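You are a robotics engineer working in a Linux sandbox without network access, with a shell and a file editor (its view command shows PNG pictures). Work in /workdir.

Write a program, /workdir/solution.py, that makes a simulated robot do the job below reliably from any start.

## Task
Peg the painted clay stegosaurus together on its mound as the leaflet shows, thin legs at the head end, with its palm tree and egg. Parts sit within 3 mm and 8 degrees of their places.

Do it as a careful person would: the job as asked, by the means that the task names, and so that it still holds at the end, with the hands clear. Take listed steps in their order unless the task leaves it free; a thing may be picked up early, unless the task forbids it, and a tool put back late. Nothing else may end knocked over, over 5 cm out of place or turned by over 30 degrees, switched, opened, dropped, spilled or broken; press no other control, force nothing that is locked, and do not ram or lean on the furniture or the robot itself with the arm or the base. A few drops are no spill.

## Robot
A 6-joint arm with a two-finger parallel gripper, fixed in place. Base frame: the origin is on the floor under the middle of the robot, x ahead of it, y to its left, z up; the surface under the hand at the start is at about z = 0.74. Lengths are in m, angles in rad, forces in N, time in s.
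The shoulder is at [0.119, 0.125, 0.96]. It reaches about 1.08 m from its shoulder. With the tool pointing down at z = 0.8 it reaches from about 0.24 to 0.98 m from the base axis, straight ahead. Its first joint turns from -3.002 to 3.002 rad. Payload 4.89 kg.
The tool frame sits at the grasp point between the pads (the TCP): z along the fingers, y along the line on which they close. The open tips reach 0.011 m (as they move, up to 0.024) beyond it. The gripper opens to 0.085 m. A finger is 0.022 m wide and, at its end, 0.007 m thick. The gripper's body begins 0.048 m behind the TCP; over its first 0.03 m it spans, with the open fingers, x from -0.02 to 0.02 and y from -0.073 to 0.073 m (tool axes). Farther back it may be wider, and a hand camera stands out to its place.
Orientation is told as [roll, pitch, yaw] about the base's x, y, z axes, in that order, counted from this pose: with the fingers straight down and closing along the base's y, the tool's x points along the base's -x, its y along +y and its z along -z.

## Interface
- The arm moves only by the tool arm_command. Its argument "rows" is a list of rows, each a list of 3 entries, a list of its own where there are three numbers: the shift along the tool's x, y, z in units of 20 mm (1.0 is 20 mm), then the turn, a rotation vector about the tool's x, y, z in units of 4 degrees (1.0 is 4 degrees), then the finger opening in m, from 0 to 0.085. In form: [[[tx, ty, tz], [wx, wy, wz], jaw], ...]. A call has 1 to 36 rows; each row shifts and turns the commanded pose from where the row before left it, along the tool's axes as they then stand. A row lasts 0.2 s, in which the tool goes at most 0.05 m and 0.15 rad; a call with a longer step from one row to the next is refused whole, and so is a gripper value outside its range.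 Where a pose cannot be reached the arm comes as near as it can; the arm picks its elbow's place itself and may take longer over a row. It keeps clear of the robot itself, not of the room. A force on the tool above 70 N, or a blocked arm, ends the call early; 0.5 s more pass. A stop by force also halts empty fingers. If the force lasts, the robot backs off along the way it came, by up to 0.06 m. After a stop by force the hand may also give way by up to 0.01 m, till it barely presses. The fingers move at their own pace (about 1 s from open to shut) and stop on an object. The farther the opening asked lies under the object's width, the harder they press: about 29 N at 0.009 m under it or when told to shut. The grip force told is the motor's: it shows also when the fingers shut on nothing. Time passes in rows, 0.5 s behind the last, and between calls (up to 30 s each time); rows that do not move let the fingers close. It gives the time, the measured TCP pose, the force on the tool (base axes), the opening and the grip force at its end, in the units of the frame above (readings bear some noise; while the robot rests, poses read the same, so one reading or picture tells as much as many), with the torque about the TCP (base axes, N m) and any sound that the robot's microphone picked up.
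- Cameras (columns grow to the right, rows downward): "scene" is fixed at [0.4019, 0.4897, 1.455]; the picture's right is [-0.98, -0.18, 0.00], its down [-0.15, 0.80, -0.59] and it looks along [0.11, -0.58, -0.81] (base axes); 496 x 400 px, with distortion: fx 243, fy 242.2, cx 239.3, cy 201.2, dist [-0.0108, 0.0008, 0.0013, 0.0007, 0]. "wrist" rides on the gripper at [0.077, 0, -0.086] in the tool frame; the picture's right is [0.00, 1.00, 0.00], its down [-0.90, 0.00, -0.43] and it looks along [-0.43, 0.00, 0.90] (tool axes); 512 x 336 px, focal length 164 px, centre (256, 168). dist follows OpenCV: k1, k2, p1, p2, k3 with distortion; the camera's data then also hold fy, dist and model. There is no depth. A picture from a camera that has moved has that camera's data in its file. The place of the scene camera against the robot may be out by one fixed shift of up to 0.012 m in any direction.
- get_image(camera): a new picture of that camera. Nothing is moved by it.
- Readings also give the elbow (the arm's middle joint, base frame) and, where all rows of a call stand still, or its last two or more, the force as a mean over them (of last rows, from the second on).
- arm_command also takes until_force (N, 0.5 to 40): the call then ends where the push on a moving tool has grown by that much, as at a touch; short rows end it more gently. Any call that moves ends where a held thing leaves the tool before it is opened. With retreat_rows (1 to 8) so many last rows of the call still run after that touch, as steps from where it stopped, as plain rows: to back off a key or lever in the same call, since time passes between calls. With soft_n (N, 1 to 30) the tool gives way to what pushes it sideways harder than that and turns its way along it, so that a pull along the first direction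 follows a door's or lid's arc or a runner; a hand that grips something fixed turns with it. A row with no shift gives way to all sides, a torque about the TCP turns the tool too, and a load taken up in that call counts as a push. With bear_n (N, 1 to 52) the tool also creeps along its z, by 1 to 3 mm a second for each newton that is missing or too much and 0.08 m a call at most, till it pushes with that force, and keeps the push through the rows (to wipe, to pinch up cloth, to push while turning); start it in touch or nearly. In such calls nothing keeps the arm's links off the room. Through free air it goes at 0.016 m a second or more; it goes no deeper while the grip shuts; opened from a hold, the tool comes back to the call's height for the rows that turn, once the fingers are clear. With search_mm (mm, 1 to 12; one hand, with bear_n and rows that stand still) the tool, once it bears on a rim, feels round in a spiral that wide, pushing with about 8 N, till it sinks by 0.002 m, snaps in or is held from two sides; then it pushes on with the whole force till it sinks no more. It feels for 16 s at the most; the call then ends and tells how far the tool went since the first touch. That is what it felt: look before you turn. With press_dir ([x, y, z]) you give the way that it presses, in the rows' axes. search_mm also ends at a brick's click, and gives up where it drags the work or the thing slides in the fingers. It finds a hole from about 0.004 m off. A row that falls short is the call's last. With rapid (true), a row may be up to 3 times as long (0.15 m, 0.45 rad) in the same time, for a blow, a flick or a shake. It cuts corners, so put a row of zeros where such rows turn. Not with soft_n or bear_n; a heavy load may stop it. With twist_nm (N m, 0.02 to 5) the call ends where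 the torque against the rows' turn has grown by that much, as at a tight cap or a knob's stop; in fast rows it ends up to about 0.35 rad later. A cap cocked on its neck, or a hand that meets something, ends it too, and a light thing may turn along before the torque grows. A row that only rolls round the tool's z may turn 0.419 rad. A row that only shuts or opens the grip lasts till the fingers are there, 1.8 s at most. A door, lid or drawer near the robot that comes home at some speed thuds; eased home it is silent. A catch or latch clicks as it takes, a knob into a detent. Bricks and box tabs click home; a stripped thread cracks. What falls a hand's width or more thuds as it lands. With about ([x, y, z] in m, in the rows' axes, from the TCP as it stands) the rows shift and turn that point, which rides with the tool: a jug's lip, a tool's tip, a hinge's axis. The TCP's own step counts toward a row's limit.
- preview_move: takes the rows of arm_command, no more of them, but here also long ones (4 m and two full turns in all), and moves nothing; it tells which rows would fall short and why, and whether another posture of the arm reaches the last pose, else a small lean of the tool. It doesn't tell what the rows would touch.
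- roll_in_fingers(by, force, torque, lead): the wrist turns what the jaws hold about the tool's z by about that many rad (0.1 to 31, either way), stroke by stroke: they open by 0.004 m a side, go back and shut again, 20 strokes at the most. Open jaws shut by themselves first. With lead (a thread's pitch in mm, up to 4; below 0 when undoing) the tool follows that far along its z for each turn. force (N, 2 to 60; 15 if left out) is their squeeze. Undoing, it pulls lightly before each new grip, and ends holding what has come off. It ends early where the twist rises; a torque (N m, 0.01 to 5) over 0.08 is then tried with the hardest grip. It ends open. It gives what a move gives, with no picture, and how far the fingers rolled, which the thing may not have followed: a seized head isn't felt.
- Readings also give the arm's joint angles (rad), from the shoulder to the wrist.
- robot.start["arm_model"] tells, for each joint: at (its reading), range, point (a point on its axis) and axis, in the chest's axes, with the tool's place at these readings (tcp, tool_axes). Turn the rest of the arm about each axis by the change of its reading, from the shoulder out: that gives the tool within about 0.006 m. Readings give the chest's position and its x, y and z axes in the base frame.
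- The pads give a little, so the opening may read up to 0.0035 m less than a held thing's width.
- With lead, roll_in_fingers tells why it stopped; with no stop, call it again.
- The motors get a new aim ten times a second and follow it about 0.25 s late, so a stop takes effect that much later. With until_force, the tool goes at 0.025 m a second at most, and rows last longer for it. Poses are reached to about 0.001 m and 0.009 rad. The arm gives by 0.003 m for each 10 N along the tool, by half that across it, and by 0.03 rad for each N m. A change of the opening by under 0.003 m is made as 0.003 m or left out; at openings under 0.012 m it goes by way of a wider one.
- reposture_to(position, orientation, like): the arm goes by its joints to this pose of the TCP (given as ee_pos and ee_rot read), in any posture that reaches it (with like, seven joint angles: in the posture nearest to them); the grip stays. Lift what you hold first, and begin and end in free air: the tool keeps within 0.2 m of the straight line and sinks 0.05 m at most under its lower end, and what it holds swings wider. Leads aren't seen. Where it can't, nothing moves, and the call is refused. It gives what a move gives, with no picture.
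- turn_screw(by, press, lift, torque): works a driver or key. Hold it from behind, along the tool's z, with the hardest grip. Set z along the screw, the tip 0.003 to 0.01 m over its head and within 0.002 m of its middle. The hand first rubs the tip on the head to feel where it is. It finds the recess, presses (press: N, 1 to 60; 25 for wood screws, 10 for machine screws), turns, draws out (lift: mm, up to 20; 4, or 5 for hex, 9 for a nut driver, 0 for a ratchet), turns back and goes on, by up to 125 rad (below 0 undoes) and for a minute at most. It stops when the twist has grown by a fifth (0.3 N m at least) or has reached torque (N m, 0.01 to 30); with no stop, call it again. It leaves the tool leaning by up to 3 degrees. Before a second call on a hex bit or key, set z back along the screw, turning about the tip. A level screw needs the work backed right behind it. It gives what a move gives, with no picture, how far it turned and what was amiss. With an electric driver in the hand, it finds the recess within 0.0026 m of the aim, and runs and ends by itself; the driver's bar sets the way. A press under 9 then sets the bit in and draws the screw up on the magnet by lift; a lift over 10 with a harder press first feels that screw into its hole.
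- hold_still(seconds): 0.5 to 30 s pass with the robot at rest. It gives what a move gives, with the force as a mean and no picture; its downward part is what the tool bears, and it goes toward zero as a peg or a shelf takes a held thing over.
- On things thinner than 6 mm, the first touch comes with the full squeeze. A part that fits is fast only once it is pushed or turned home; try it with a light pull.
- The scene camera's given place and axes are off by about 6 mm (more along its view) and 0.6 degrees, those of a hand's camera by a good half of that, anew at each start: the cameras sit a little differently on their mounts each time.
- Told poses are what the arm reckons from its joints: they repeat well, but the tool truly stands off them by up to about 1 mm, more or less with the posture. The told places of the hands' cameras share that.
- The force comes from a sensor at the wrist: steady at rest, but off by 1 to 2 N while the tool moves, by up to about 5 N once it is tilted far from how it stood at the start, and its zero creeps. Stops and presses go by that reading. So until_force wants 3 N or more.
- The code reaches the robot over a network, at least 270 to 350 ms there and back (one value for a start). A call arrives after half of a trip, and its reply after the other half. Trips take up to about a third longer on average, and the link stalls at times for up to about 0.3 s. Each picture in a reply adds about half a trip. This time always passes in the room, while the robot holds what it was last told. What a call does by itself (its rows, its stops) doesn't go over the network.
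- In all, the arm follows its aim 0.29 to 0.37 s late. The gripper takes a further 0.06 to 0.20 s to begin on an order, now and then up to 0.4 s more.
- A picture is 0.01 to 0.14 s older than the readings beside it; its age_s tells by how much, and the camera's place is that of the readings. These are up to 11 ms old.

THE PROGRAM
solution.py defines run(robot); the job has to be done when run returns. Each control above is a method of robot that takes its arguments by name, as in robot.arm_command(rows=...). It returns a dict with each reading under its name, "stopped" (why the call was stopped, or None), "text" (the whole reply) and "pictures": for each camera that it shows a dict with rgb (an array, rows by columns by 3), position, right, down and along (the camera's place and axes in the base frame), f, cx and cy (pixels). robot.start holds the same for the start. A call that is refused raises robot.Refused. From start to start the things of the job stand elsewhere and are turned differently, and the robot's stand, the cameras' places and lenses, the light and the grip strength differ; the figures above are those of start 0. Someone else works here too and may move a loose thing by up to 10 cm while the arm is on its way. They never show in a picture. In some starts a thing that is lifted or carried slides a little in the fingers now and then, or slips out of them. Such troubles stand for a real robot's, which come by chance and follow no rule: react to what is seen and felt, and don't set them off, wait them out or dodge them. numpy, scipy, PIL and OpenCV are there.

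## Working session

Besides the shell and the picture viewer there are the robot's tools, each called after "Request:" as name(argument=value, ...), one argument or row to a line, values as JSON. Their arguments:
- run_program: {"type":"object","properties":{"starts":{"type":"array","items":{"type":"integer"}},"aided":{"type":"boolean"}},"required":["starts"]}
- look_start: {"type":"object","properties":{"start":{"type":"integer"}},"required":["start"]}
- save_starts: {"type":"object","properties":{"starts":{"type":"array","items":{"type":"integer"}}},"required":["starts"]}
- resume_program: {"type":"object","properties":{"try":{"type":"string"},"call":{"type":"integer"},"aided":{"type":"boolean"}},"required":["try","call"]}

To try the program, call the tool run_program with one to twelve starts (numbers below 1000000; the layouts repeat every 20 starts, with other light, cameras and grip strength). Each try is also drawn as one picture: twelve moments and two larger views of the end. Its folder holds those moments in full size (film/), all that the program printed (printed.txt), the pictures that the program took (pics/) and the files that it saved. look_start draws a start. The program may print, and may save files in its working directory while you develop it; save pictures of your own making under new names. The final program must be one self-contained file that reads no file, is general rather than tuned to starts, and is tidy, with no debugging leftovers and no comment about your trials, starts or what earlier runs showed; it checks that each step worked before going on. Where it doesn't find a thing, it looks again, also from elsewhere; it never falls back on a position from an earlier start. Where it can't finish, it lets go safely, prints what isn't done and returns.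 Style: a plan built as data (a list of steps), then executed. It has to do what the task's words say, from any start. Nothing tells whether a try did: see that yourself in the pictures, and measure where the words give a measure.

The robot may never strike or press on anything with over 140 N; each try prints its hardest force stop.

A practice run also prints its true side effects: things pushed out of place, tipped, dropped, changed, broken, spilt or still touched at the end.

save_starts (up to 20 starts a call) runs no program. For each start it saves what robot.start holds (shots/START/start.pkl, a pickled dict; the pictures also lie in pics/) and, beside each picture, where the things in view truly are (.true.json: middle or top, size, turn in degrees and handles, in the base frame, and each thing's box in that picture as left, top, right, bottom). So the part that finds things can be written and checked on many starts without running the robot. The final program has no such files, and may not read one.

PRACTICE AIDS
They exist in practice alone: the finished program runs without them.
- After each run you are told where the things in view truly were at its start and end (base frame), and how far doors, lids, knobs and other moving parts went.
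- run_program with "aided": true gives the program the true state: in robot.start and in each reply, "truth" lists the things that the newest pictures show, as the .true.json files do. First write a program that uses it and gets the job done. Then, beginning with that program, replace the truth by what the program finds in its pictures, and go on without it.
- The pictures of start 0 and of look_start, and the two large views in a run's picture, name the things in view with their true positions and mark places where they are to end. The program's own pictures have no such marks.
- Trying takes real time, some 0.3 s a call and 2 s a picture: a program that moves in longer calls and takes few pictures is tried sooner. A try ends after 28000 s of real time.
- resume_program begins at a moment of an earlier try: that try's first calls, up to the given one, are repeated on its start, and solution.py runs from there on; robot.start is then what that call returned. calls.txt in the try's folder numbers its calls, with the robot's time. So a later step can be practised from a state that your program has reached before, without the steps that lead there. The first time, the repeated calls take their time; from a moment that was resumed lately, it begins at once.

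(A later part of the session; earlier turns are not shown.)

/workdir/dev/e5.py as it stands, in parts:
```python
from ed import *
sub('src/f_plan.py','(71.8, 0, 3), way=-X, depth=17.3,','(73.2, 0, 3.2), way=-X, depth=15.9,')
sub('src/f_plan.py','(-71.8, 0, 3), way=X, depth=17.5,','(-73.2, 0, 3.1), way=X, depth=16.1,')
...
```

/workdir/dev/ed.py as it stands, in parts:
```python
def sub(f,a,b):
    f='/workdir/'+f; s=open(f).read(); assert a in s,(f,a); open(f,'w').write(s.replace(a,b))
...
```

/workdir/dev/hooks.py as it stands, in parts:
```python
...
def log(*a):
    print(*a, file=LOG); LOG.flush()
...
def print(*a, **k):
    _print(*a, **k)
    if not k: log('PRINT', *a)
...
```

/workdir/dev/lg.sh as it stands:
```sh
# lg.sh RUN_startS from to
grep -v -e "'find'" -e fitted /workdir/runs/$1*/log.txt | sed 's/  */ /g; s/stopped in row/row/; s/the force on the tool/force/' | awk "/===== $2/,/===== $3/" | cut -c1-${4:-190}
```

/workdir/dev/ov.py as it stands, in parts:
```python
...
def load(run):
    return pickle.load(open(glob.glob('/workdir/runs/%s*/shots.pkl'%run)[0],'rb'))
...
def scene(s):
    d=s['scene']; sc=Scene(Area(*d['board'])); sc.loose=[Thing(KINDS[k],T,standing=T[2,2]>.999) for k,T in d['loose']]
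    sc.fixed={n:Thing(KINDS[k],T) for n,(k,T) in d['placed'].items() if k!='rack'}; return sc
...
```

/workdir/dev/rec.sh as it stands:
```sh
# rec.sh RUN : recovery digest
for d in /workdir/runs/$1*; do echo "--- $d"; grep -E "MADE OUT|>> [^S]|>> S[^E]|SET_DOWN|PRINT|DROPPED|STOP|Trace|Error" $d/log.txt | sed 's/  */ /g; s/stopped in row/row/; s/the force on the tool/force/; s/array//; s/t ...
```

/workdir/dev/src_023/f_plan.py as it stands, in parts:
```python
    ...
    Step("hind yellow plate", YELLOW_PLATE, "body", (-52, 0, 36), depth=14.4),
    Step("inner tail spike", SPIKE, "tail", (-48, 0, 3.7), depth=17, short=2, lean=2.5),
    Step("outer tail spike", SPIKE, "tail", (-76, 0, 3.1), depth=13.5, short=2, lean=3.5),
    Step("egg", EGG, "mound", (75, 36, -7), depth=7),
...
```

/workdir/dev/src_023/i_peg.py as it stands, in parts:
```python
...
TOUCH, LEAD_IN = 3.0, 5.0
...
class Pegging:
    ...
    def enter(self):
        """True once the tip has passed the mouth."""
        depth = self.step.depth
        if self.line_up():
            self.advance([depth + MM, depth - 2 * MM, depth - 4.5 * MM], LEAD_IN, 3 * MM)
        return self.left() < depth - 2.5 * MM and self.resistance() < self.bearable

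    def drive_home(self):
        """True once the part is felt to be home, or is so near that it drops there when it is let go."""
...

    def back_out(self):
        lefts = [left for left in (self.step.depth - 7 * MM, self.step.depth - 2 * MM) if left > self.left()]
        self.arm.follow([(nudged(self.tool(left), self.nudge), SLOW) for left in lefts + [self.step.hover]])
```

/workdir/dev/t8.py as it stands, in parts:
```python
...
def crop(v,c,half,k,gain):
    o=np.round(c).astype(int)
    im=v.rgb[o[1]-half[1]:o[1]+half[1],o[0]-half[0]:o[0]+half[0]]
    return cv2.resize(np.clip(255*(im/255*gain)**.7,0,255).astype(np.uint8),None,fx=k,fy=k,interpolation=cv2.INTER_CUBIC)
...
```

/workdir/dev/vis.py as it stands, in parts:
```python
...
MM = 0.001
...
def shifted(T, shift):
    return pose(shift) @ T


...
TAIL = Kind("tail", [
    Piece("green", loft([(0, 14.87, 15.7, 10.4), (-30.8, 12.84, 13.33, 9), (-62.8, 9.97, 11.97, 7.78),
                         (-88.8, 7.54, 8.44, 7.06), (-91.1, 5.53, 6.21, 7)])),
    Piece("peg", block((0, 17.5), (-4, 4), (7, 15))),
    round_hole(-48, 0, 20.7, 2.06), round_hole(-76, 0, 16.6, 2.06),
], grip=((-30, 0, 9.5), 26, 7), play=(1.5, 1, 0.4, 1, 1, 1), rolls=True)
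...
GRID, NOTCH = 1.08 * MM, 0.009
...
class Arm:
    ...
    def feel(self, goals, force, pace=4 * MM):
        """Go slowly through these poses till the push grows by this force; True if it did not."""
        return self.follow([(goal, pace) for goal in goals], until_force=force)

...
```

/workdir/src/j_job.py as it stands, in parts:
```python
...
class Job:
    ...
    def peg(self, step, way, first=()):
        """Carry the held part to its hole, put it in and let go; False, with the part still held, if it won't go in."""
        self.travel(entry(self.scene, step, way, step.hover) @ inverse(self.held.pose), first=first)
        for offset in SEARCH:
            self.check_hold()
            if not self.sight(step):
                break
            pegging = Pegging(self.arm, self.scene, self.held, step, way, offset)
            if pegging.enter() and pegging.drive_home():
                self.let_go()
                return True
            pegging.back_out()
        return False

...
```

```bash
cd /workdir && bash dev/lg.sh 023_start45 "palm trunk" "palm crown" 220 | head -40; for s in 43 50; do grep -c . runs/023_start$s/log.txt; grep -e "back_out" -e ">>" -e PRINT -e STOP runs/023_start$s/log.txt | cut -c1-120 | head -30; done
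```

```text
===== palm trunk cpu 29.6
 way ('[ 0. 0. 106.] rv[0. 0. 0.]', 'w 15', 'spin -90')
 577.2 close_on/travel [728.8 -66. 912.1] yaw -0 lean [ 0.1 -0.1] e [ 0.7 -1.3 0.5] F [-0.1 -0.2 0.8] w 31.2 
 577.2 look 80 TRUTH brown palm trunk [0.728, -0.065, 0.814] yaw -90.0 tilt 0
 fit ['remeasure', 'measure'] palm trunk v [80] sup 0.89 n 56 err 0.49 d [-0.23 0.04 -0.02] [-0. -0. 0.] at [727.9 -64.7 815. ] hd -0.0
 fit ['remeasure', 'measure'] palm trunk v [8, 2, 1, 80] sup 0.91 n 314 err 0.40 d [-0.01 0.01 -0.01] [-0. -0. -0.] at [728.1 -64.7 815.1] hd -0.0
 582.2 go_down/feel [729.4 -66. 861.6] yaw -0 lean [ 0.1 -0.1] e [ 1.3 -1.3 1.1] F [-0.2 -0.2 0.1] w 31.2 
 582.2 look 81 TRUTH brown palm trunk [0.728, -0.065, 0.814] yaw -90.0 tilt 0
 fit ['remeasure', 'measure'] palm trunk v [81] sup 1.00 n 88 err 0.20 d [ 0.32 0.21 -0.01] [-0. 0. -0.] at [728.4 -64.5 815. ] hd -0.0
 fit ['remeasure', 'measure'] palm trunk v [8, 2, 1, 80, 81] sup 0.92 n 402 err 0.35 d [-0.03 0.12 -0.01] [-0. 0. 0.] at [728.1 -64.6 815. ] hd 0.0
 584.1 pick/close_on [729.3 -64.9 861.5] yaw -0 lean [ 0.1 -0.1] e [ 1.2 -1.3 1. ] F [-0.2 0.1 -0.3] w 31.2 
 585.7 close_on/grip [729.3 -64.9 861.6] yaw -0 lean [ 0.1 -0.1] e [ 1.2 -1.3 1.1] F [-0.3 -0.2 0.1] w 14.7 
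 591.6 peg/travel [783.4 37.2 895. ] yaw -0 lean [ 0.1 -0.1] e [ 1.2 -1.3 1.4] F [-0.4 0. -0.1] w 14.7 
 591.6 look 82 TRUTH brown palm trunk [0.782, 0.038, 0.848] yaw -85.0 tilt 0
 fit ['sight', 'measure_host'] mound v [82] sup 1.00 n 24 err 0.08 d [0.01 0.08 0. ] [ 0. 0. -0.1] at [738.1 120.5 762.6] hd 89.9
 SIGHT trunk true-believed [-0.4 0.7 -0.4] yaw -85.0 (0.0) tilt 0 (0.4) | as gripped [-0.2 0.8 -0.4] | 
 593.9 advance/feel [783.1 37.3 887.1] yaw -0 lean [ 0.1 -0.1] e [ 0.8 -1. 1. ] F [-0.8 -0.7 0.2] w 14.7 
 tip miss [-1.59 1.12 -0.97] steps [-1. 1. 0.] [0. 1. 0.]
 595.2 advance/feel [781.9 37.6 884.1] yaw -0 lean [0.5 0.6] e [ 0.7 -1.8 1.3] F [-0.4 -0.3 0. ] w 14.7 
 tip miss [ 1. 0.07 -0.19] steps [0. 1. 0.] [-1. -1. 0.]
 596.6 advance/feel [782.6 39.4 882. ] yaw -0 lean [-0.4 0.3] e [ 1.4 -1.1 1.3] F [-0.6 -0.3 -0.2] w 14.7 
 tip miss [-0.34 -0.02 -0.18] steps [-0. -0. 0.] [0. 0. 0.]
 598.4 advance/feel [782.5 39.2 875. ] yaw -0 lean [-0.4 0.3] e [ 1.3 -1.3 1. ] F [-0.7 0.2 0.3] w 14.7 
 600.0 advance/feel [782.3 39.1 870. ] yaw -0 lean [-0.4 0.4] e [ 1.1 -1.4 1.5] F [-0.6 -0.1 0.2] w 14.7 
 601.8 advance/feel [782.6 39.1 867.8] yaw -0 lean [-0.3 0.3] e [ 1.4 -1.4 2.8] F [-1. 0.1 4.6] w 14.7 
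 603.8 let_go/grip [782.6 39.1 867.9] yaw -0 lean [-0.3 0.3] e [ 1.4 -1.4 2.9] F [-0.9 0. 0.3] w 23.5 
 606.2 peg/let_go [782.1 40.1 918.5] yaw -0 lean [-0.3 0.3] e [ 0.9 -0.7 0.7] F [-1.2 -0.2 -0.9] w 23.5 
 606.2 look 83 TRUTH brown palm trunk [0.781, 0.039, 0.82] yaw -83.0 tilt 0
 fit ['stand_off', 'measure_host'] mound v [83] sup 1.00 n 13 err 0.02 d [ 0.23 0.07 -0. ] [ 0. 0. -0.] at [738.3 120.5 762.5] hd 89.9
 fit ['stand_off', '<genexpr>'] palm trunk v [83] sup 0.85 n 68 err 0.35 d [ 0.88 -0.08 -0.12] [-0.1 0.4 0. ] at [781.9 38.4 820.9] hd -0.0
 fit ['stand_off', '<genexpr>'] palm trunk v [83] sup 0.85 n 68 err 0.35 d [ 0.89 -0.07 -0.13] [-0.1 0.4 0. ] at [781.9 38.4 820.9] hd -0.0
 OFF palm trunk 1 -0.1
===== palm crown cpu 30.9
741
  >> SEEK cpu 12
 275.6 peg/back_out [742.4  -4.  833.9] yaw -84 lean [ 0.6 -2.9] e [-0.2  0.6 -4.1] F [-0.4 -0.1 -0.9] w 25.2  
 371.5 advance/feel [737.6 119.1 893.5] yaw -89 lean [-0.2  0.8] e [ 0.   0.2 -1.4] F [ 0.4 -0.7 -0.7] w 7.3 STOP stoppe
 477.8 peg/back_out [737.   -6.5 882.8] yaw -90 lean [ 2.1 11.1] e [ 0.8 -0.7 -0.9] F [-0.4 -1.4 -1.9] w 11.5  
 519.5 peg/back_out [738.5 -27.9 877.2] yaw -90 lean [-1.7 -0.5] e [ 0.7 -0.  -1. ] F [-0.5 -0.4 -1. ] w 12.0  
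 528.4 peg/back_out [737.  -28.7 878.6] yaw -90 lean [0.2 1.4] e [ 0.5 -0.8 -0.9] F [-0.3 -0.4 -1.8] w 12.0  
 536.6 peg/back_out [736.7 -26.4 877.7] yaw -90 lean [-0.7  0.9] e [-0.1 -0.3 -0.7] F [-0.1 -0.6 -0.7] w 12.0  
PRINT The stegosaurus is complete.
769
  >> SEEK cpu 12
 455.5 advance/feel [738.1  92.8 898.5] yaw -89 lean [ 0.7 -1.6] e [ 0.3 -0.4  2.4] F [0.4 0.2 1.5] w 6.8 STOP stopped i
 551.0 peg/back_out [737.  -28.  877.3] yaw -90 lean [-1.  -0.5] e [-0.5 -0.3  0.1] F [-0.2  0.7  0.4] w 11.9  
 561.3 peg/back_out [734.7 -27.5 877.9] yaw -90 lean [-1.2 -0.2] e [-1.  -0.9 -0.2] F [-0.5  0.3  0.4] w 11.9  
 571.4 peg/back_out [735.  -26.7 878.2] yaw -91 lean [-0.9  1.3] e [-1.2 -0.9 -0. ] F [-1.2  0.4  0.2] w 11.9  
  >> PUSH_ON cpu 26
PRINT The stegosaurus is complete.
```

```bash
cd /workdir && for s in 42 43 44 45 46 47 48 49 50 51 52 53; do echo -n "$s: "; awk '/=====/{step=$2" "$3" "$4} /back_out/{printf "%s; ", step} />>/{printf "[%s %s] ", $2, step} /HOST LOST/{printf "HOSTLOST "}' runs/023_start$s/log.txt | sed 's/ cpu[ 0-9.]*//g'; echo; done
```

```text
42: [SEEK ] 
43: [SEEK ] tail; inner tail spike; outer tail spike; outer tail spike; outer tail spike; 
44: [SEEK ] [SEEK palm crown] 
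45: [SEEK ] 
46: [SEEK ] head; inner tail spike; 
47: [SEEK ] [SEEK tail] tail; hind orange plate; hind orange plate; hind orange plate; 
48: [SEEK ] 
49: [SEEK ] 
50: [SEEK ] outer tail spike; outer tail spike; outer tail spike; [PUSH_ON outer tail spike] 
51: [SEEK ] [SEEK head] 
52: [SEEK ] outer tail spike; 
53: [SEEK ] 
```

```bash
cd /workdir && bash dev/lg.sh 023_start50 "outer tail" "egg" 200 | grep -v -e "tip miss" -e "remeasure" | head -70
```

```text
===== outer tail spike cpu 23.9
 way ('[ 0. 0. 41.] rv[ -0. -0. -90.]', 'w 12', 'spin -89')
 529.8 close_on/travel [ 642.9 -184.8 833. ] yaw -90 lean [ 0.1 -0. ] e [-0.3 -0.2 0. ] F [-0.1 0.7 0.6] w 27.2 
 529.8 look 68 TRUTH cream tail spike [0.643, -0.185, 0.774] yaw -90.0 tilt 0
 534.3 go_down/feel [ 643.2 -184.9 795. ] yaw -90 lean [ 0.1 -0. ] e [ 0.1 -0.4 0.5] F [-0.8 1. 0. ] w 27.2 
 534.3 look 69 TRUTH cream tail spike [0.643, -0.185, 0.774] yaw -90.0 tilt 0
 537.0 close_on/grip [ 643.2 -184.9 795.1] yaw -90 lean [ 0.1 -0. ] e [ 0.1 -0.4 0.6] F [-1. 0.9 0. ] w 11.9 
 543.5 peg/travel [736.9 -27.7 878.8] yaw -90 lean [-0.1 -1.5] e [-0.6 -0.4 0.4] F [0.3 0.5 0.1] w 11.9 
 543.5 look 70 TRUTH cream tail spike [0.737, -0.028, 0.858] yaw -90.0 tilt 2
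 fit ['sight', 'measure_host'] tail v [70] sup 0.99 n 138 err 0.10 d [-0.15 0.13 0.22] [-0.5 0.1 -0.6] at [737.6 10.6 820.4] hd 89.4
 SIGHT spike true-believed [-0.1 -0.1 -0.9] yaw -90.0 (0.0) tilt 2 (3.0) | as gripped [ 0.1 -0.2 -0.9] | tail true-believed [ 0.4 -1.6 -0.4] yaw -90.0 (89.4) tilt 2 (1.8) 
 546.0 advance/feel [737.1 -27.9 871.6] yaw -90 lean [-1. -0.5] e [-0.3 -0. 0.8] F [-0.2 0.5 0.3] w 11.9 
 548.5 advance/feel [736.7 -28.4 859.8] yaw -90 lean [-1. -0.5] e [-0.7 -0.2 1.1] F [-0.7 -0.5 2.5] w 11.9 
 551.0 peg/back_out [737. -28. 877.3] yaw -90 lean [-1. -0.5] e [-0.5 -0.3 0.1] F [-0.2 0.7 0.4] w 11.9 
 551.0 look 71 TRUTH cream tail spike [0.736, -0.028, 0.857] yaw -90.0 tilt 1
 fit ['sight', 'measure_host'] tail v [71] sup 0.99 n 136 err 0.12 d [-1.21 0.18 0.11] [-0.4 0.1 -1.3] at [736.5 10.6 820.3] hd 88.7
 SIGHT spike true-believed [-1.1 -0.2 -0.4] yaw -90.0 (0.1) tilt 1 (1.9) | as gripped [-0.6 -0.3 -0.4] | tail true-believed [ 0.5 -0.6 -0.3] yaw -91.0 (88.7) tilt 2 (1.9) 
 553.5 advance/feel [735.2 -29. 870.5] yaw -90 lean [-1.3 -0.1] e [-0.5 -1.1 -0.1] F [-0.2 0.1 0.9] w 11.9 
 555.0 advance/feel [735. -27.3 868.6] yaw -90 lean [-1. -0.5] e [-0.7 -0.4 0.2] F [0. 0.4 0.5] w 11.9 
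 556.5 advance/feel [736.3 -28.7 866.6] yaw -90 lean [-1.5 0.2] e [-0.5 -0.7 0.3] F [-0.5 1. 0.1] w 11.9 
 558.5 advance/feel [735.3 -27.8 860.2] yaw -90 lean [-1.1 -0.3] e [-0.4 -0.6 0.6] F [-0.4 -0.4 2.5] w 11.9 
 561.3 peg/back_out [734.7 -27.5 877.9] yaw -90 lean [-1.2 -0.2] e [-1. -0.9 -0.2] F [-0.5 0.3 0.4] w 11.9 
 561.3 look 72 TRUTH cream tail spike [0.734, -0.028, 0.858] yaw -91.0 tilt 1
 fit ['sight', 'measure_host'] tail v [72] sup 0.99 n 132 err 0.10 d [-1.29 0.35 0.17] [-0.4 0.1 -1.4] at [736.4 10.8 820.4] hd 88.6
 SIGHT spike true-believed [-0.8 -1. 0. ] yaw -91.0 (-0.4) tilt 1 (3.4) | as gripped [-0.3 -0.9 -0. ] | tail true-believed [ 0.6 -0.8 -1.4] yaw -91.0 (88.6) tilt 2 (1.9) 
 563.9 advance/feel [733.9 -28.1 870.8] yaw -91 lean [-0.2 1.2] e [-1.2 -1. 0.1] F [-0.7 0.6 0.7] w 11.9 
 565.4 advance/feel [735.5 -26.9 868.5] yaw -91 lean [-0.2 1.2] e [-0.7 -0.8 -0. ] F [-0.8 0.2 0.3] w 11.9 
 566.9 advance/feel [735.4 -27.2 866.4] yaw -91 lean [-0.5 1.6] e [-0.8 -1. -0. ] F [-0.5 0.7 0.1] w 11.9 
 568.9 advance/feel [735.6 -27.3 860.6] yaw -91 lean [-0.5 1.5] e [-0.6 -1. 0.9] F [ 0.1 -0.4 2.3] w 11.9 
 571.4 peg/back_out [735. -26.7 878.2] yaw -91 lean [-0.9 1.3] e [-1.2 -0.9 -0. ] F [-1.2 0.4 0.2] w 11.9 
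 571.4 look 73 TRUTH cream tail spike [0.735, -0.026, 0.858] yaw -91.0 tilt 2
 fit ['sight', 'measure_host'] tail v [73] sup 0.98 n 129 err 0.13 d [-1.33 0.48 0.14] [-0.4 0. -1.5] at [736.3 10.9 820.3] hd 88.5
 SIGHT spike true-believed [-0.1 -0.3 -0.3] yaw -91.0 (-1.0) tilt 2 (2.6) | as gripped [ 0.3 -0.2 -0.3] | tail true-believed [-0.3 -0.9 -1.3] yaw -91.0 (88.5) tilt 2 (1.9) 
 574.1 advance/feel [734.3 -31. 870.6] yaw -91 lean [-0.1 2. ] e [-0.6 -1. -0.1] F [-0.2 0.3 0. ] w 11.9 
 575.6 advance/feel [735.1 -30.4 868.7] yaw -91 lean [-0.1 2. ] e [-0.9 -1.4 0.2] F [-0.6 0. 0.5] w 11.9 
 577.1 advance/feel [735.7 -29.7 866.8] yaw -91 lean [0.3 2.3] e [-0.3 -0.7 0.4] F [-0.3 -0.2 0.5] w 11.9 
 579.0 advance/feel [734.2 -30. 860. ] yaw -91 lean [0.3 2.3] e [-0.7 -0.8 0.3] F [-0.5 0.6 0.3] w 11.9 
 581.1 advance/feel [734.4 -29.9 852.7] yaw -91 lean [0.3 2.3] e [-0.5 -0.5 -0. ] F [-0.1 0.2 0.8] w 11.9 
 582.5 let_go/grip [734.4 -29.8 852.8] yaw -91 lean [-0.1 2. ] e [-0.5 -0.4 0.1] F [-0.3 0.4 0.8] w 20.4 
 584.9 peg/let_go [733.4 -30.7 891.2] yaw -91 lean [-0.1 2. ] e [-1.3 -1.3 0.2] F [-0.1 0.7 0.2] w 20.4 
 584.9 look 74 TRUTH cream tail spike [0.734, -0.029, 0.831] yaw -91.0 tilt 3
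 fit ['stand_off', 'measure_host'] tail v [74] sup 0.90 n 114 err 0.39 d [-1.78 0.86 0.09] [-0.3 -0. -2.1] at [735.8 11.3 820.3] hd 87.9
 fit ['stand_off', '<genexpr>'] tail spike v [74] sup 1.00 n 32 err 0.11 d [-0.02 -0.59 3.77] [ 1.7 0.1 -0. ] at [734.4 -28.1 834.4] hd -1.5
 fit ['stand_off', '<genexpr>'] tail spike v [74] sup 0.97 n 31 err 0.12 d [-0.03 -0.6 3.94] [ 1.5 0.2 -0. ] at [734.4 -28.1 834.6] hd -1.5
 OFF outer tail spike 1 3.8
 589.0 look_at/travel [726.3 -24.6 898.7] yaw -35 lean [ 0.1 -30.2] e [-1.2 -1.3 -0.2] F [-1.2 -0.9 1.4] w 84.7 
 589.0 look 75 TRUTH cream tail spike [0.734, -0.029, 0.831] yaw -91.0 tilt 3
 593.5 look_at/travel [726.9 -34. 898.7] yaw 35 lean [ -0. -29.9] e [-0.6 -1.1 -0.2] F [-0.3 -0.8 0.9] w 84.7 
 593.5 look 76 TRUTH cream tail spike [0.734, -0.029, 0.831] yaw -91.0 tilt 3
 fit ['stand_off', 'measure_host'] tail v [75, 76] sup 0.87 n 274 err 0.63 d [-1.4 1.14 -0.63] [ 0.7 -0.7 -1.4] at [736.2 11.5 819.4] hd 88.7
 fit ['stand_off', '<genexpr>'] tail spike v [75, 76] sup 0.91 n 81 err 0.46 d [-0.89 -1.72 2.28] [2.6 1.2 0. ] at [734.3 -29.2 831.5] hd -0.7
 fit ['stand_off', '<genexpr>'] tail spike v [75, 76] sup 0.91 n 81 err 0.45 d [-0.9 -1.73 2.32] [2.6 1.2 0. ] at [734.3 -29.2 831.5] hd -0.7
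 OFF outer tail spike 2 2.3
 >> PUSH_ON cpu 26
 way ('[ 0. 0. 41.] rv[ -0. -0. -90.]', 'w 12', 'spin -89')
 600.3 close_on/travel [734.1 -30.7 889.6] yaw -90 lean [-0.6 1.9] e [-0.8 -0.8 -0. ] F [0.1 1. 0.9] w 27.2 
 600.3 look 77 TRUTH cream tail spike [0.734, -0.029, 0.831] yaw -91.0 tilt 3
 604.8 go_down/feel [733.6 -31.2 850.7] yaw -90 lean [-0.9 2.3] e [-0.9 -1.2 -0.4] F [0.1 0.2 0.4] w 27.2 
 604.8 look 78 TRUTH cream tail spike [0.734, -0.029, 0.831] yaw -91.0 tilt 3
 607.1 push_on/close_on [735.1 -31.6 851.1] yaw -90 lean [-0.9 2.3] e [-0.4 -1.6 0. ] F [-0.4 0.3 0.3] w 27.2 
 609.0 close_on/grip [735.1 -31.7 851.1] yaw -91 lean [-1.2 2.7] e [-0.4 -1.7 0. ] F [-0.3 0.1 0.8] w 11.9 
 611.3 advance/feel [734.5 -30.2 851.1] yaw -91 lean [ 0.4 -0.6] e [-0.6 -1.2 0.1] F [0. 0.4 0.4] w 11.9 
 612.7 let_go/grip [734.5 -30.2 850.6] yaw -91 lean [ 0.4 -0.6] e [-0.6 -1.2 -0.4] F [ 0.3 0.1 -0.2] w 20.4 
 615.0 push_on/let_go [733.7 -30.7 889. ] yaw -91 lean [ 0.4 -0.6] e [-1.1 -1.7 -0.2] F [-0.4 -0.3 0.3] w 20.4 
 618.7 look_at/travel [726.2 -25.5 894.9] yaw -35 lean [ 0.1 -30.2] e [-1.1 -1.2 -1. ] F [-0.8 -1.1 1.5] w 85.3 
 618.7 look 79 TRUTH cream tail spike [0.734, -0.03, 0.831] yaw -91.0 tilt 4
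 623.2 look_at/travel [726.2 -35.2 895.7] yaw 35 lean [ -0.1 -30. ] e [-1.1 -1.4 -0.2] F [-0.8 -0.5 0.8] w 85.3 
 623.2 look 80 TRUTH cream tail spike [0.734, -0.03, 0.831] yaw -91.0 tilt 4
 fit ['stand_off', 'measure_host'] tail v [79, 80] sup 0.90 n 276 err 0.63 d [-1.4 0.27 -0.59] [ 0.5 -0.5 -1.3] at [736.3 10.7 819.5] hd 88.8
 fit ['stand_off', '<genexpr>'] tail spike v [79, 80] sup 0.86 n 82 err 0.47 d [-1.21 -1.63 1.63] [ 2.9 -0.3 0. ] at [734.1 -29.9 831. ] hd -0.7
```

```bash
cd /workdir && bash dev/lg.sh 023_start43 "inner tail" "egg" 200 | grep -v -e "tip miss" -e "remeasure" -e " look " | head -70
```

```text
===== inner tail spike cpu 22.0
 way ('[-0. -2.6 42.3] rv[ 6.3 6.3 -89.8]', 'w 12', 'spin -89')
 453.8 close_on/travel [578.7 -7.6 833.1] yaw -90 lean [0.3 7.7] e [ 0.9 -0.4 -1.1] F [-0.1 -0.3 -0.2] w 26.9 
 458.0 go_down/feel [578.6 -7.6 794.7] yaw -90 lean [0.3 7.7] e [ 0.9 -0.2 -1.1] F [ 0.4 -1. -0.6] w 26.9 
 459.8 pick/close_on [577.2 -7.9 795. ] yaw -90 lean [0.3 7.7] e [ 0.6 -0.5 -0.8] F [ 0. -0.7 -0.9] w 26.9 
 461.5 close_on/grip [577.2 -7.8 794.9] yaw -90 lean [0.3 7.7] e [ 0.6 -0.4 -0.9] F [-0.1 -1. -0.7] w 12.0 
 466.1 peg/travel [739.1 -5.5 881.5] yaw -90 lean [-0.1 7.5] e [ 1. -0.3 -0.8] F [ 0. -0.8 -1.5] w 11.5 
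 fit ['sight', 'measure_host'] tail v [65] sup 0.96 n 84 err 0.18 d [ 0.78 -0.33 0.03] [-0.2 0.2 -0.2] at [738.2 9.9 820.1] hd 89.8
 SIGHT spike true-believed [-0.4 -0. -1.7] yaw -91.0 (0.3) tilt 0 (4.5) | as gripped [-0. 0.3 -1.7] | tail true-believed [-0.2 -0.9 -0.1] yaw -90.0 (89.8) tilt 2 (2.1) 
 468.7 advance/feel [738.4 -6.4 873.8] yaw -90 lean [ 2.1 11.1] e [ 1.1 -0.5 -1.3] F [-0.2 -0.6 -1.4] w 11.5 
 470.0 advance/feel [736.8 -6.7 872.8] yaw -90 lean [ 1.2 11.7] e [ 0.6 -0.8 -1.2] F [ 0. 0.1 -1.9] w 11.5 
 471.3 advance/feel [738. -4.6 870.9] yaw -90 lean [ 1.4 11. ] e [ 0.7 0.2 -1. ] F [ 0.1 -0.7 -1.6] w 11.5 
 473.0 advance/feel [736.6 -6.7 863.9] yaw -90 lean [ 2.1 11.1] e [ 0.4 -0.8 -1.3] F [ 0.3 -0.8 -1.6] w 11.5 
 474.9 advance/feel [736.9 -6.9 855.6] yaw -90 lean [ 2.1 11.1] e [ 0.7 -0.9 -1.4] F [ 0.3 -0.7 -0.6] w 11.5 
 477.8 peg/back_out [737. -6.5 882.8] yaw -90 lean [ 2.1 11.1] e [ 0.8 -0.7 -0.9] F [-0.4 -1.4 -1.9] w 11.5 
 fit ['sight', 'measure_host'] tail v [66] sup 0.95 n 88 err 0.31 d [ 0.55 -0.58 -0.2 ] [ 0.2 0.1 -0. ] at [738. 9.7 819.8] hd 90.0
 SIGHT spike true-believed [ 0.1 -0.2 -0.7] yaw -91.0 (-0.3) tilt 4 (3.2) | as gripped [ 0.3 0.1 -2.3] | tail true-believed [ 0. -0.7 0.2] yaw -90.0 (90.0) tilt 2 (2.5) 
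 480.3 advance/feel [739.2 -6.1 875.4] yaw -89 lean [-0.8 9.8] e [ 0.8 -0.2 -1.1] F [-0.4 -0.4 -0.9] w 11.5 
 481.6 advance/feel [737.8 -6.4 874.4] yaw -89 lean [-0.8 10.5] e [ 0.5 -0.5 -0.9] F [-0.5 -0.9 -0.9] w 11.5 
 483.7 advance/feel [737.8 -6.6 865.9] yaw -89 lean [-0.8 10.5] e [ 0.5 -0.7 -0.6] F [-0.3 -0.2 -1.4] w 11.5 
 485.6 advance/feel [737.9 -6.5 855. ] yaw -89 lean [-0.8 10.5] e [ 0.6 -0.6 -1. ] F [-1. -0.5 -1.2] w 11.5 
 487.1 let_go/grip [737.9 -6.5 855. ] yaw -89 lean [-0.8 10.5] e [ 0.6 -0.6 -1. ] F [-1.2 -0.7 -1.1] w 20.4 
 489.2 peg/let_go [738.6 -6.1 892.2] yaw -89 lean [-0.8 10.5] e [ 0.6 -0.2 -1. ] F [ 0.1 -0.4 -1.6] w 20.4 
 fit ['stand_off', 'measure_host'] tail v [67] sup 1.00 n 121 err 0.06 d [-0.13 -0.05 0.17] [-0.4 0.1 -0.7] at [737.2 10.2 820.2] hd 89.3
 fit ['stand_off', '<genexpr>'] tail spike v [67] sup 1.00 n 30 err 0.06 d [ 0.29 -0.95 2.17] [ 1.1 1.1 -0. ] at [737.4 -1.9 834.4] hd -0.1
 fit ['stand_off', '<genexpr>'] tail spike v [67] sup 1.00 n 30 err 0.05 d [ 0.27 -0.95 2. ] [ 1.2 1.3 -0. ] at [737.4 -1.9 834.2] hd -0.1
 OFF inner tail spike 1 2.0
===== outer tail spike cpu 23.8
 way ('[ 0. 0. 41.] rv[ -0. -0. -90.]', 'w 12', 'spin -89')
 494.7 close_on/travel [ 643. -185. 831.8] yaw -90 lean [ 0.2 -0.1] e [ 0.3 -0.4 -1. ] F [ 0. -0.6 -0.8] w 27.2 
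 498.9 go_down/feel [ 643.8 -185.1 793.6] yaw -90 lean [ 0.2 -0. ] e [ 1.1 -0.4 -0.7] F [ 0.3 -1.5 -0.7] w 27.2 
 500.8 pick/close_on [ 642.3 -185.5 793.7] yaw -90 lean [ 0.2 -0.1] e [ 0.7 -0.8 -0.6] F [ 0. -0.9 -1.3] w 27.2 
 502.5 close_on/grip [ 642.3 -185.4 793.6] yaw -90 lean [ 0.2 -0.1] e [ 0.7 -0.7 -0.7] F [-0.6 -0.8 -1.7] w 12.0 
 508.6 peg/travel [737.9 -27.9 876. ] yaw -90 lean [-0. -1.7] e [ 1.1 0.3 -0.7] F [ 0. -0.4 -0.8] w 12.0 
 fit ['sight', 'measure_host'] tail v [70] sup 0.99 n 142 err 0.11 d [-0.07 -0.06 0.26] [-0.6 0.2 -0.8] at [737.3 10.2 820.3] hd 89.2
 SIGHT spike true-believed [ 0.5 -0.8 -0.3] yaw -90.0 (-0.0) tilt 2 (3.8) | as gripped [ 0.1 -0.4 -0.4] | tail true-believed [ 0.7 -1.2 -0.3] yaw -90.0 (89.2) tilt 2 (1.7) 
 510.8 advance/feel [738.5 -29.5 868.5] yaw -90 lean [-1.4 -0.1] e [ 0.8 -0.3 -1.1] F [ 0. -0.9 -1. ] w 12.0 
 512.1 advance/feel [737.4 -28.8 867.8] yaw -90 lean [-1.1 0.3] e [ 0.8 0.5 -0.7] F [-0.1 -0.7 -1.4] w 12.0 
 513.4 advance/feel [737. -29.9 865.4] yaw -90 lean [-1.4 -0.1] e [ 0.4 -0.6 -1. ] F [ 0.7 -0.8 -0.7] w 12.0 
 515.1 advance/feel [738.3 -28.2 859.3] yaw -90 lean [-1.7 -0.6] e [ 0.6 0.3 -0.4] F [ 0.1 -1.5 0.1] w 12.0 
 517.0 advance/feel [738.2 -28.7 852.5] yaw -90 lean [-1.7 -0.5] e [ 0.5 -0. -0.2] F [ 0.3 -1.4 0.8] w 12.0 
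 519.5 peg/back_out [738.5 -27.9 877.2] yaw -90 lean [-1.7 -0.5] e [ 0.7 -0. -1. ] F [-0.5 -0.4 -1. ] w 12.0 
 fit ['sight', 'measure_host'] tail v [71] sup 0.99 n 139 err 0.11 d [0.16 0.93 0.07] [-0.3 0.1 -0.6] at [737.5 11.2 820.1] hd 89.4
 SIGHT spike true-believed [0.3 0.6 1.2] yaw -90.0 (-0.0) tilt 1 (3.7) | as gripped [ 0. 0.2 -0.7] | tail true-believed [ 0.5 -0.2 -0.1] yaw -90.0 (89.4) tilt 2 (2.0) 
 521.8 advance/feel [738.1 -27.9 870.2] yaw -90 lean [-0.5 1.3] e [ 0.5 0.2 -0.8] F [-0.1 -1.2 -1. ] w 12.0 
 523.1 advance/feel [737.5 -28.7 869. ] yaw -90 lean [0.2 1.4] e [ 1. -0.5 -0.8] F [-1.2 0.1 -1.1] w 12.0 
 524.4 advance/feel [737.2 -28.4 866.9] yaw -90 lean [-0.6 2. ] e [ 0.7 -0.2 -0.8] F [-0.4 -0.2 -1.3] w 12.0 
 526.1 advance/feel [737. -29.2 860.7] yaw -90 lean [0.2 1.4] e [ 0.5 -0.8 -0.3] F [-0.7 -1.3 1.3] w 12.0 
 528.4 peg/back_out [737. -28.7 878.6] yaw -90 lean [0.2 1.4] e [ 0.5 -0.8 -0.9] F [-0.3 -0.4 -1.8] w 12.0 
 fit ['sight', 'measure_host'] tail v [72] sup 0.99 n 138 err 0.11 d [0.17 1.3 0.03] [-0.1 0.2 -0.5] at [737.5 11.6 820.1] hd 89.5
 SIGHT spike true-believed [ 0. -0.3 2. ] yaw -90.0 (0.0) tilt 2 (1.5) | as gripped [-0.1 -0.6 -0.1] | tail true-believed [ 0.5 -0.6 -1.1] yaw -90.0 (89.5) tilt 2 (2.2) 
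 530.9 advance/feel [738.3 -26.6 870.4] yaw -90 lean [-0.7 0.9] e [ 0.5 -0.3 -0.5] F [ 0.4 -0.7 -2. ] w 12.0 
 532.1 advance/feel [737.3 -26.2 869.3] yaw -90 lean [-0.7 0.9] e [ 0.5 0.1 -0.5] F [ 0.4 -0.8 -0.8] w 12.0 
 534.2 advance/feel [737.1 -27.4 859.7] yaw -90 lean [-0.7 0.8] e [ 0.4 -0.8 -0.2] F [ 0.1 -2.3 1.1] w 12.0 
 536.6 peg/back_out [736.7 -26.4 877.7] yaw -90 lean [-0.7 0.9] e [-0.1 -0.3 -0.7] F [-0.1 -0.6 -0.7] w 12.0 
 fit ['sight', 'measure_host'] tail v [73] sup 0.98 n 136 err 0.13 d [0.2 0.97 0.03] [-0.2 0.1 -0.5] at [737.6 11.2 820.1] hd 89.5
 SIGHT spike true-believed [ 0.8 -0.1 -0.1] yaw -90.0 (-0.0) tilt 1 (2.0) | as gripped [ 0.5 0.3 -0.2] | tail true-believed [ 0.4 -0.2 -1.1] yaw -90.0 (89.5) tilt 2 (2.1) 
 539.0 advance/feel [738.2 -30.2 868.1] yaw -90 lean [-0.9 1.6] e [ 0.2 0. -0.9] F [ 0. -0.3 -1.1] w 12.0 
 540.3 advance/feel [738.3 -30.3 867. ] yaw -90 lean [-1.6 1.4] e [ 0.3 -0.1 -0.9] F [-0.3 -1.3 -1.2] w 12.0 
 542.4 advance/feel [738.2 -30. 858.3] yaw -90 lean [-1.6 1.5] e [ 0.3 0.5 -0.8] F [-0.2 0.7 -1.1] w 12.0 
 544.3 advance/feel [738.6 -31. 851.4] yaw -90 lean [-1.6 1.4] e [ 0.7 -0.4 -0.7] F [-0.3 -0.2 -1.4] w 12.0 
 545.6 let_go/grip [738.5 -30.9 851.5] yaw -90 lean [-1.6 1.4] e [ 0.6 -0.3 -0.6] F [-0.5 -0.7 -1.1] w 20.7 
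 547.7 peg/let_go [739.9 -30.4 890.2] yaw -90 lean [-1.6 1.4] e [ 0.8 0.2 -0.6] F [ 0.4 -0.4 -2. ] w 20.7 
 fit ['stand_off', 'measure_host'] tail v [74] sup 0.96 n 118 err 0.24 d [0.58 0.24 0.11] [-0.3 0.2 -0.4] at [738. 10.5 820.2] hd 89.6
 fit ['stand_off', '<genexpr>'] tail spike v [74] sup 1.00 n 32 err 0.07 d [ 0.18 -0.58 4.27] [ 2.6 -0. -0. ] at [737.9 -28.9 834.8] hd 0.2
 fit ['stand_off', '<genexpr>'] tail spike v [74] sup 1.00 n 32 err 0.07 d [ 0.18 -0.6 4.26] [ 2.6 -0. -0. ] at [737.9 -28.9 834.8] hd 0.2
 OFF outer tail spike 1 4.3
 551.6 look_at/travel [731.1 -24.2 898.6] yaw -35 lean [ -0.2 -30.3] e [ 0.1 -0.1 -0.7] F [ 1.4 -2. -0.2] w 85.1 
 555.8 look_at/travel [731.5 -33.5 898.7] yaw 35 lean [ -0. -29.9] e [ 0.5 0.2 -0.6] F [ 1.1 -2.2 -1.1] w 85.1 
 fit ['stand_off', 'measure_host'] tail v [75, 76] sup 0.95 n 275 err 0.50 d [ 0.62 -0.31 -0.33] [ 0.3 -0.7 -0.2] at [738. 9.9 819.6] hd 89.8
```

```bash
cd /workdir && cat > dev/att.py <<'E'
import glob,re,sys,collections
R=collections.defaultdict(list)
for f in sorted(glob.glob('/workdir/runs/0[12]*/log.txt')):
    run=int(f.split('/')[-2][:3])
    if run<int(sys.argv[1]): continue
    step=None;n=0
    for l in open(f):
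        if l.startswith('====='): step=l[6:].split(' cpu')[0].strip(); n=0; drop=False
        elif 'DROPPED' in l or '>> SE' in l: drop=True
        elif 'peg/back_out' in l: n+=1
        elif 'peg/let_go' in l and not drop: R[step].append(n); n=0
for k,v in R.items(): print('%-20s'%k,len(v),sorted(collections.Counter(v).items()))
E
python dev/att.py 12
```

```text
front right leg      30 [(0, 29), (1, 1)]
hind right leg       30 [(0, 30)]
front left leg       31 [(0, 30), (1, 1)]
hind left leg        30 [(0, 30)]
body                 27 [(0, 25), (1, 2)]
head                 22 [(0, 21), (1, 1)]
tail                 23 [(0, 18), (1, 5)]
front yellow plate   22 [(0, 21), (1, 1)]
front orange plate   22 [(0, 22)]
red plate            20 [(0, 20)]
hind orange plate    21 [(0, 20), (3, 1)]
hind yellow plate    20 [(0, 20)]
outer tail spike     20 [(0, 15), (1, 2), (3, 3)]
egg                  20 [(0, 20)]
palm trunk           19 [(0, 19)]
palm crown           18 [(0, 18)]
inner tail spike     20 [(0, 16), (1, 4)]
```

```bash
cd /workdir && bash dev/lg.sh 023_start47 "hind orange" "hind yellow" 200 | grep -v -e "tip miss" -e "remeasure" -e " look " | head -50
```

```text
===== hind orange plate cpu 29.1
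 way ('[ 0. 0. 45.9] rv[ 0. 0. 180.]', 'w 7', 'spin 0')
 437.4 close_on/travel [ 582.6 -185.3 829.7] yaw -90 lean [-0.2 0.2] e [-0.8 -0.1 -0.4] F [ 0.1 -0.2 0.1] w 22.0 
 441.4 go_down/feel [ 582.5 -185.5 799.6] yaw -90 lean [-0.2 0.1] e [-0.7 -0.4 -0.4] F [ 0.2 -0.3 0.2] w 22.0 
 443.4 pick/close_on [ 583.3 -184.6 799.6] yaw -90 lean [-0.2 0.1] e [-1. 0.5 -0.4] F [ 0.5 -1. 0.6] w 22.0 
 445.2 close_on/grip [ 583.7 -185.1 799.6] yaw -90 lean [-0.2 0.1] e [-0.6 0. -0.4] F [-0.4 -1.1 0.7] w 7.2 
 452.0 peg/travel [736.9 95.2 920.3] yaw -90 lean [-0.1 0.4] e [-0.2 0. -0.3] F [ 0.7 -1.1 1.1] w 6.7 
 fit ['sight', 'measure_host'] body v [62] sup 0.98 n 206 err 0.30 d [-1.11 1.98 -0.02] [ 0.1 -0.1 0.5] at [737. 122. 834.3] hd 90.5
 SIGHT plate true-believed [-1. 1.2 0.2] yaw -90.0 (91.3) tilt 1 (0.8) | as gripped [-0.9 0.9 0.3] | body true-believed [ 0. -1. -0.3] yaw -90.0 (90.5) tilt 0 (0.1) 
 454.4 advance/feel [737.4 95.5 912.6] yaw -91 lean [-0.5 -0.1] e [ 0.1 -0. -0.3] F [-0.3 -0.8 0.4] w 6.7 
 456.5 advance/feel [737.6 95.6 906.5] yaw -91 lean [-0.5 -0.1] e [0.3 0.1 4.6] F [ 0.6 -1.2 1.3] w 6.7 STOP row 6: force 
 458.5 peg/back_out [737.4 95.5 920.3] yaw -91 lean [-0.5 -0.1] e [ 0.1 -0. -0.1] F [-0.1 -0.8 0.5] w 6.7 
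 fit ['sight', 'measure_host'] body v [63] sup 0.97 n 206 err 0.32 d [-1.22 1.81 -0.03] [ 0.1 -0.1 0.5] at [736.9 121.8 834.3] hd 90.5
 SIGHT plate true-believed [-0.4 1.2 0.2] yaw -91.0 (90.4) tilt 1 (0.4) | as gripped [-0.2 0.8 0.3] | body true-believed [ 0.1 -0.8 -0.3] yaw -90.0 (90.5) tilt 0 (0.1) 
 460.9 advance/feel [737.5 95.4 912.3] yaw -91 lean [-0.5 -0.1] e [ 0.3 0.1 -0.6] F [ 0.2 -1.3 0.9] w 6.7 
 462.3 advance/feel [737.5 95.5 911.5] yaw -91 lean [-1.2 -0.2] e [ 0.3 0.2 -0.3] F [ 0.6 -1.1 0.3] w 6.7 
 464.4 advance/feel [737.5 95.5 906.2] yaw -91 lean [-1.2 -0.2] e [0.3 0.2 4.3] F [ 0.2 -0.6 0.9] w 6.7 STOP row 6: force 
 466.4 peg/back_out [737.6 95.7 920.8] yaw -91 lean [-1.2 -0.1] e [0.4 0.4 0.4] F [ 0.3 -0.4 0.5] w 6.7 
 fit ['sight', 'measure_host'] body v [64] sup 0.98 n 207 err 0.30 d [-0.95 1.72 -0.02] [ 0.1 -0.1 0.5] at [737.1 121.7 834.3] hd 90.5
 SIGHT plate true-believed [-0.3 1. 0.7] yaw -91.0 (90.3) tilt 2 (0.4) | as gripped [-0.1 0.6 0.8] | body true-believed [-0.1 -0.7 -0.3] yaw -90.0 (90.5) tilt 0 (0.2) 
 468.7 advance/feel [737.8 96.2 912.9] yaw -91 lean [-0.9 0.3] e [ 0.3 -0.4 -0. ] F [ 0.2 -0.6 0.4] w 6.7 
 470.8 advance/feel [737.9 96.4 906.4] yaw -91 lean [-0.9 0.3] e [ 0.4 -0.2 4.5] F [ 0.4 -1.1 0.9] w 6.7 STOP row 6: force 
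 472.8 peg/back_out [737.9 96.4 920.2] yaw -91 lean [-0.9 0.3] e [ 0.5 -0.2 -0.2] F [ 0.1 -0.7 0.4] w 6.7 
 fit ['sight', 'measure_host'] body v [65] sup 0.98 n 204 err 0.32 d [-1.15 1.7 -0.03] [ 0.1 -0.1 0.5] at [736.9 121.7 834.3] hd 90.5
 SIGHT plate true-believed [-0.6 1.1 0.3] yaw -91.0 (90.3) tilt 1 (0.4) | as gripped [-0.5 0.8 0.4] | body true-believed [ 0.1 -0.7 -0.3] yaw -90.0 (90.5) tilt 0 (0.1) 
 475.4 advance/feel [737.1 93.8 912.9] yaw -91 lean [-0.5 -0.1] e [-0.1 -0. -0. ] F [ 0.4 -0.4 0.6] w 6.7 
 477.6 advance/feel [737.3 94. 902. ] yaw -91 lean [-0.5 -0.1] e [0.1 0.2 0.1] F [ 0.5 -0.7 0.1] w 6.7 
 479.2 advance/feel [737.2 93.9 895.7] yaw -91 lean [-0.5 -0.1] e [-0.1 0.1 -0.7] F [-0.3 -0.5 -0.1] w 6.7 
 481.1 advance/feel [737.4 93.9 894.4] yaw -91 lean [-0.5 0. ] e [0.1 0. 1.5] F [-0.1 -0.6 3.4] w 6.7 
 482.4 let_go/grip [737.3 93.9 892.4] yaw -91 lean [-0.5 0. ] e [ 0. 0. -0.5] F [ 0.6 -0.5 0.1] w 15.9 
 484.4 peg/let_go [737.4 93.9 925. ] yaw -91 lean [-0.5 0. ] e [-0.2 0.1 0.1] F [-0.2 -0.8 -0.4] w 15.9 
 fit ['stand_off', 'measure_host'] body v [66] sup 0.98 n 208 err 0.39 d [-1.17 1.95 -0.03] [ 0.1 -0.1 0.4] at [736.9 121.9 834.3] hd 90.4
 fit ['stand_off', '<genexpr>'] orange plate v [66] sup 0.97 n 37 err 0.11 d [-0.06 -0.36 1.01] [ 0.4 -0.2 0.3] at [737. 94.6 870. ] hd 90.8
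 fit ['stand_off', '<genexpr>'] orange plate v [66] sup 0.97 n 37 err 0.12 d [-0.06 -0.34 1.06] [ 0.3 -0.2 0.3] at [737. 94.6 870.1] hd 90.8
 OFF hind orange plate 1 1.0
===== hind yellow plate cpu 30.0
```

```bash
cd /workdir && cat > dev/att2.py <<'E'
import glob,re,sys,collections,numpy as np
np.set_printoptions(precision=2,suppress=True)
def arr(s): return np.array([float(x) for x in s.split()])
R=collections.defaultdict(list)
for f in sorted(glob.glob('/workdir/runs/0[12]*/log.txt')):
    run=int(f.split('/')[-2][:3])
    if run<12: continue
    step=None
    for l in open(f):
        if l.startswith('====='): step=l[6:].split(' cpu')[0].strip(); n=0; drop=False; seq=None
        elif 'DROPPED' in l or '>> SE' in l: drop=True
        elif 'SIGHT' in l:
            m=re.findall(r'true-believed \[([^\]]*)\]',l); tb=[arr(x) for x in m]; seq=[]
        elif 'advance/feel' in l and seq is not None:
            m=re.findall(r'\[([^\]]*)\]',l); seq.append((arr(m[0]),arr(m[3])))
        elif ('peg/back_out' in l or 'let_go/grip' in l) and seq and not drop:
            if n==0: R[step].append((f.split('/')[-2],'back_out' not in l,tb,seq))
            n+=1; seq=None
for k in sys.argv[1:]:
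    print(k)
    for name,ok,tb,seq in R[k]:
        z=np.array([p[2] for p,F in seq]); i=np.flatnonzero(np.diff(z)<-4.5)[0] if (np.diff(z)<-4.5).any() else 0
        free=np.mean([F for p,F in seq[:i+1]],0)
        print(name,int(ok),'held-host err',tb[0][:2]-tb[1][:2] if len(tb)>1 else '', 'dF',*[F-free for p,F in seq[i+1:]])
E
python dev/att2.py "outer tail spike" "inner tail spike"
```

```text
outer tail spike
015_start36 1 held-host err [-0.8  0. ] dF [-0.35 -0.4  -0.65] [ 0.45  0.4  -0.35]
015_start37 0 held-host err [-0.9  0.2] dF [ 0.  0. -1.] [-0.1  0.2 -0.6] [ 0.2 -2.   1.2]
021_start12 1 held-host err [-0.2  1.2] dF [0.43 0.6  1.17] [ 0.23  0.1  -0.33]
021_start13 1 held-host err [-0.2  0.7] dF [-0.7 -0.1 -0.8] [-0.1  0.4 -0.9]
021_start14 0 held-host err [0.2 0.7] dF [ 0.07 -1.6   2.27]
021_start2 1 held-host err [0.2 0.7] dF [ 0.05 -0.4   0.6 ] [ 0.05 -0.4   0.3 ]
021_start8 1 held-host err [-0.  0.] dF [-0.4  0.1  0. ] [-0.2  0.3  0.4]
022_start10 1 held-host err [-0.8  1.5] dF [-0.3 -0.1 -0.6] [-0.1  0.2 -0.2]
022_start11 0 held-host err [-0.8  1.7] dF [-0.05 -0.45  1.4 ]
022_start14 1 held-host err [-0.1  0.5] dF [ 1.1 -0.4 -0.1] [ 0.7 -0.3  0.4]
023_start42 1 held-host err [-0.6  0.7] dF [-0.2  -0.17  0.2 ] [ 0.   -0.07  0.1 ]
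023_start43 0 held-host err [-0.2  0.4] dF [-0.1  -0.7   1.13] [ 0.1  -0.6   1.83]
023_start44 1 held-host err [ 1.2 -0.1] dF [-0.27  0.13 -0.27] [-0.67  0.03 -0.37]
023_start45 1 held-host err [-1.   0.3] dF [-0.1 -1.5  0.4] [ 0.2 -0.2  0.3]
023_start46 1 held-host err [-0.6  0.2] dF [ 0.7 -0.2  0.1] [0.8 0.6 0.6]
023_start47 1 held-host err [0.3 0.7] dF [-0.47  0.67 -0.03] [-0.47  0.97  0.27]
023_start48 1 held-host err [0.9 0.3] dF [ 0.7  -0.53  0.17] [0.7  0.47 0.27]
023_start49 1 held-host err [-0.3  0.1] dF [ 0.8  -0.37  0.7 ] [0.   0.33 0.  ]
023_start50 0 held-host err [-0.5  1.5] dF [-0.5 -1.   2.2]
023_start51 1 held-host err [0.  1.2] dF [ 0.13 -0.7  -0.03] [-0.47  0.1   0.17]
023_start52 0 held-host err [0.  0.5] dF [-0.2  -2.27  1.3 ]
023_start53 1 held-host err [0.  0.2] dF [ 0.4  -0.93 -0.23] [ 0.1  -0.03 -0.43]
inner tail spike
015_start36 1 held-host err [-1.1  0. ] dF [-0.23 -0.3   0.6 ] [-0.33  0.2   0.4 ]
015_start37 1 held-host err [-0.8  0.6] dF [ 0.05  0.15 -0.3 ] [-0.45  0.15  0.  ]
021_start13 0 held-host err [-1.   0.2] dF [-0.3 -2.1  2.6]
021_start14 1 held-host err [1.3 0.4] dF [ 0.3  -0.15  0.1 ] [ 1.   -0.35  0.2 ]
021_start2 1 held-host err [0.6 0.3] dF [-0.4  0.  -0.1] [-0.3 -0.3  0. ]
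021_start8 1 held-host err [-0.5 -1.2] dF [ 0.37 -0.3   0.17] [-0.03  0.4  -0.33]
022_start10 1 held-host err [0.3 0.6] dF [ 0.2 -0.2  0. ] [0.2 0.3 0.1]
022_start11 1 held-host err [-0.8 -0.1] dF [-0.03  0.2   0.1 ] [-0.23 -0.3   0.6 ]
022_start14 0 held-host err [0.8 0.4] dF [ 0.   -1.7   3.03]
022_start16 1 held-host err [ 0.  -0.1] dF [0.6 0.3 0. ] [ 0.4  0.4 -0.1]
023_start42 1 held-host err [0.1 0.9] dF [-0.1  0.2  0.4] [0.4 0.  0.7]
023_start43 0 held-host err [-0.2  0.9] dF [ 0.33 -0.4   0.03] [ 0.33 -0.3   1.03]
023_start44 1 held-host err [1.3 0.2] dF [0.65 0.   0.4 ] [ 0.75 -0.5  -0.3 ]
023_start45 1 held-host err [-0.4  0.4] dF [ 0.5 -0.4 -0.2] [ 0.1 -1.  -0.1]
023_start46 0 held-host err [0.7 0.7] dF [-0.37 -1.13  1.87]
023_start47 1 held-host err [-1.   0.3] dF [ 1.   -2.3   0.37] [-0.2   0.    0.37]
023_start48 1 held-host err [-0.5  0.2] dF [-0.4 -0.3 -1. ] [-0.1 -0.3 -1.6]
023_start49 1 held-host err [-0.1 -0.1] dF [0.5  0.5  0.15] [0.3  0.2  0.45]
023_start50 1 held-host err [-0.2  0.9] dF [-0.17 -0.2   0.2 ] [-0.07 -0.7  -0.1 ]
023_start51 1 held-host err [-0.3  0.8] dF [0.13 0.4  0.2 ] [-0.07 -0.2   1.1 ]
023_start52 1 held-host err [-0.2 -0.3] dF [-0.   -0.4   0.33] [-0.7   0.2   0.43]
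023_start53 1 held-host err [-0.6 -0.1] dF [ 0.13 -0.03  0.23] [ 0.13  0.17 -0.07]
```

```bash
cd /workdir && python - <<'E'
import sys; sys.path.insert(0,'dev')
from ed import sub
sub('src/f_plan.py','(-48, 0, 3.7)','(-48.5, 0, 3.7)')
sub('src/f_plan.py','(-76, 0, 3.1)','(-76.5, 0, 3.1)')
sub('src/i_peg.py','''    def back_out(self):''','''    def straighten(self):
        """The tail swings in its socket; the peg that is in it draws it back into line with the mound."""
        host = self.scene.fixed[self.step.host]
        side = host.home[:3, 1]
        steps = np.round(((host.home - host.pose) @ self.step.seat)[:3, 3] @ side / GRID)
        if host.kind is TAIL and steps:
            self.arm.feel([shifted(self.arm.aim, side * steps * GRID)], TOUCH, MM)

    def back_out(self):''')
sub('src/j_job.py','''            if pegging.enter() and pegging.drive_home():
''','''            if pegging.enter() and pegging.drive_home():
                pegging.straighten()
''')
E
python - <<'E'
import pickle,numpy as np
from PIL import Image
ims=[]
for s in range(42,54):
    S=pickle.load(open('/workdir/runs/023_start%d/shots.pkl'%s,'rb'))
    im=Image.fromarray(S[-2]['pic']['rgb']).rotate(180).crop((60,60,460,260))
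    ims.append(im)
M=Image.new('RGB',(1200,800))
for i,im in enumerate(ims): M.paste(im,((i%3)*400,(i//3)*200))
M.save('/workdir/dev/leaf.png')
E
```

```text
(no output)
```

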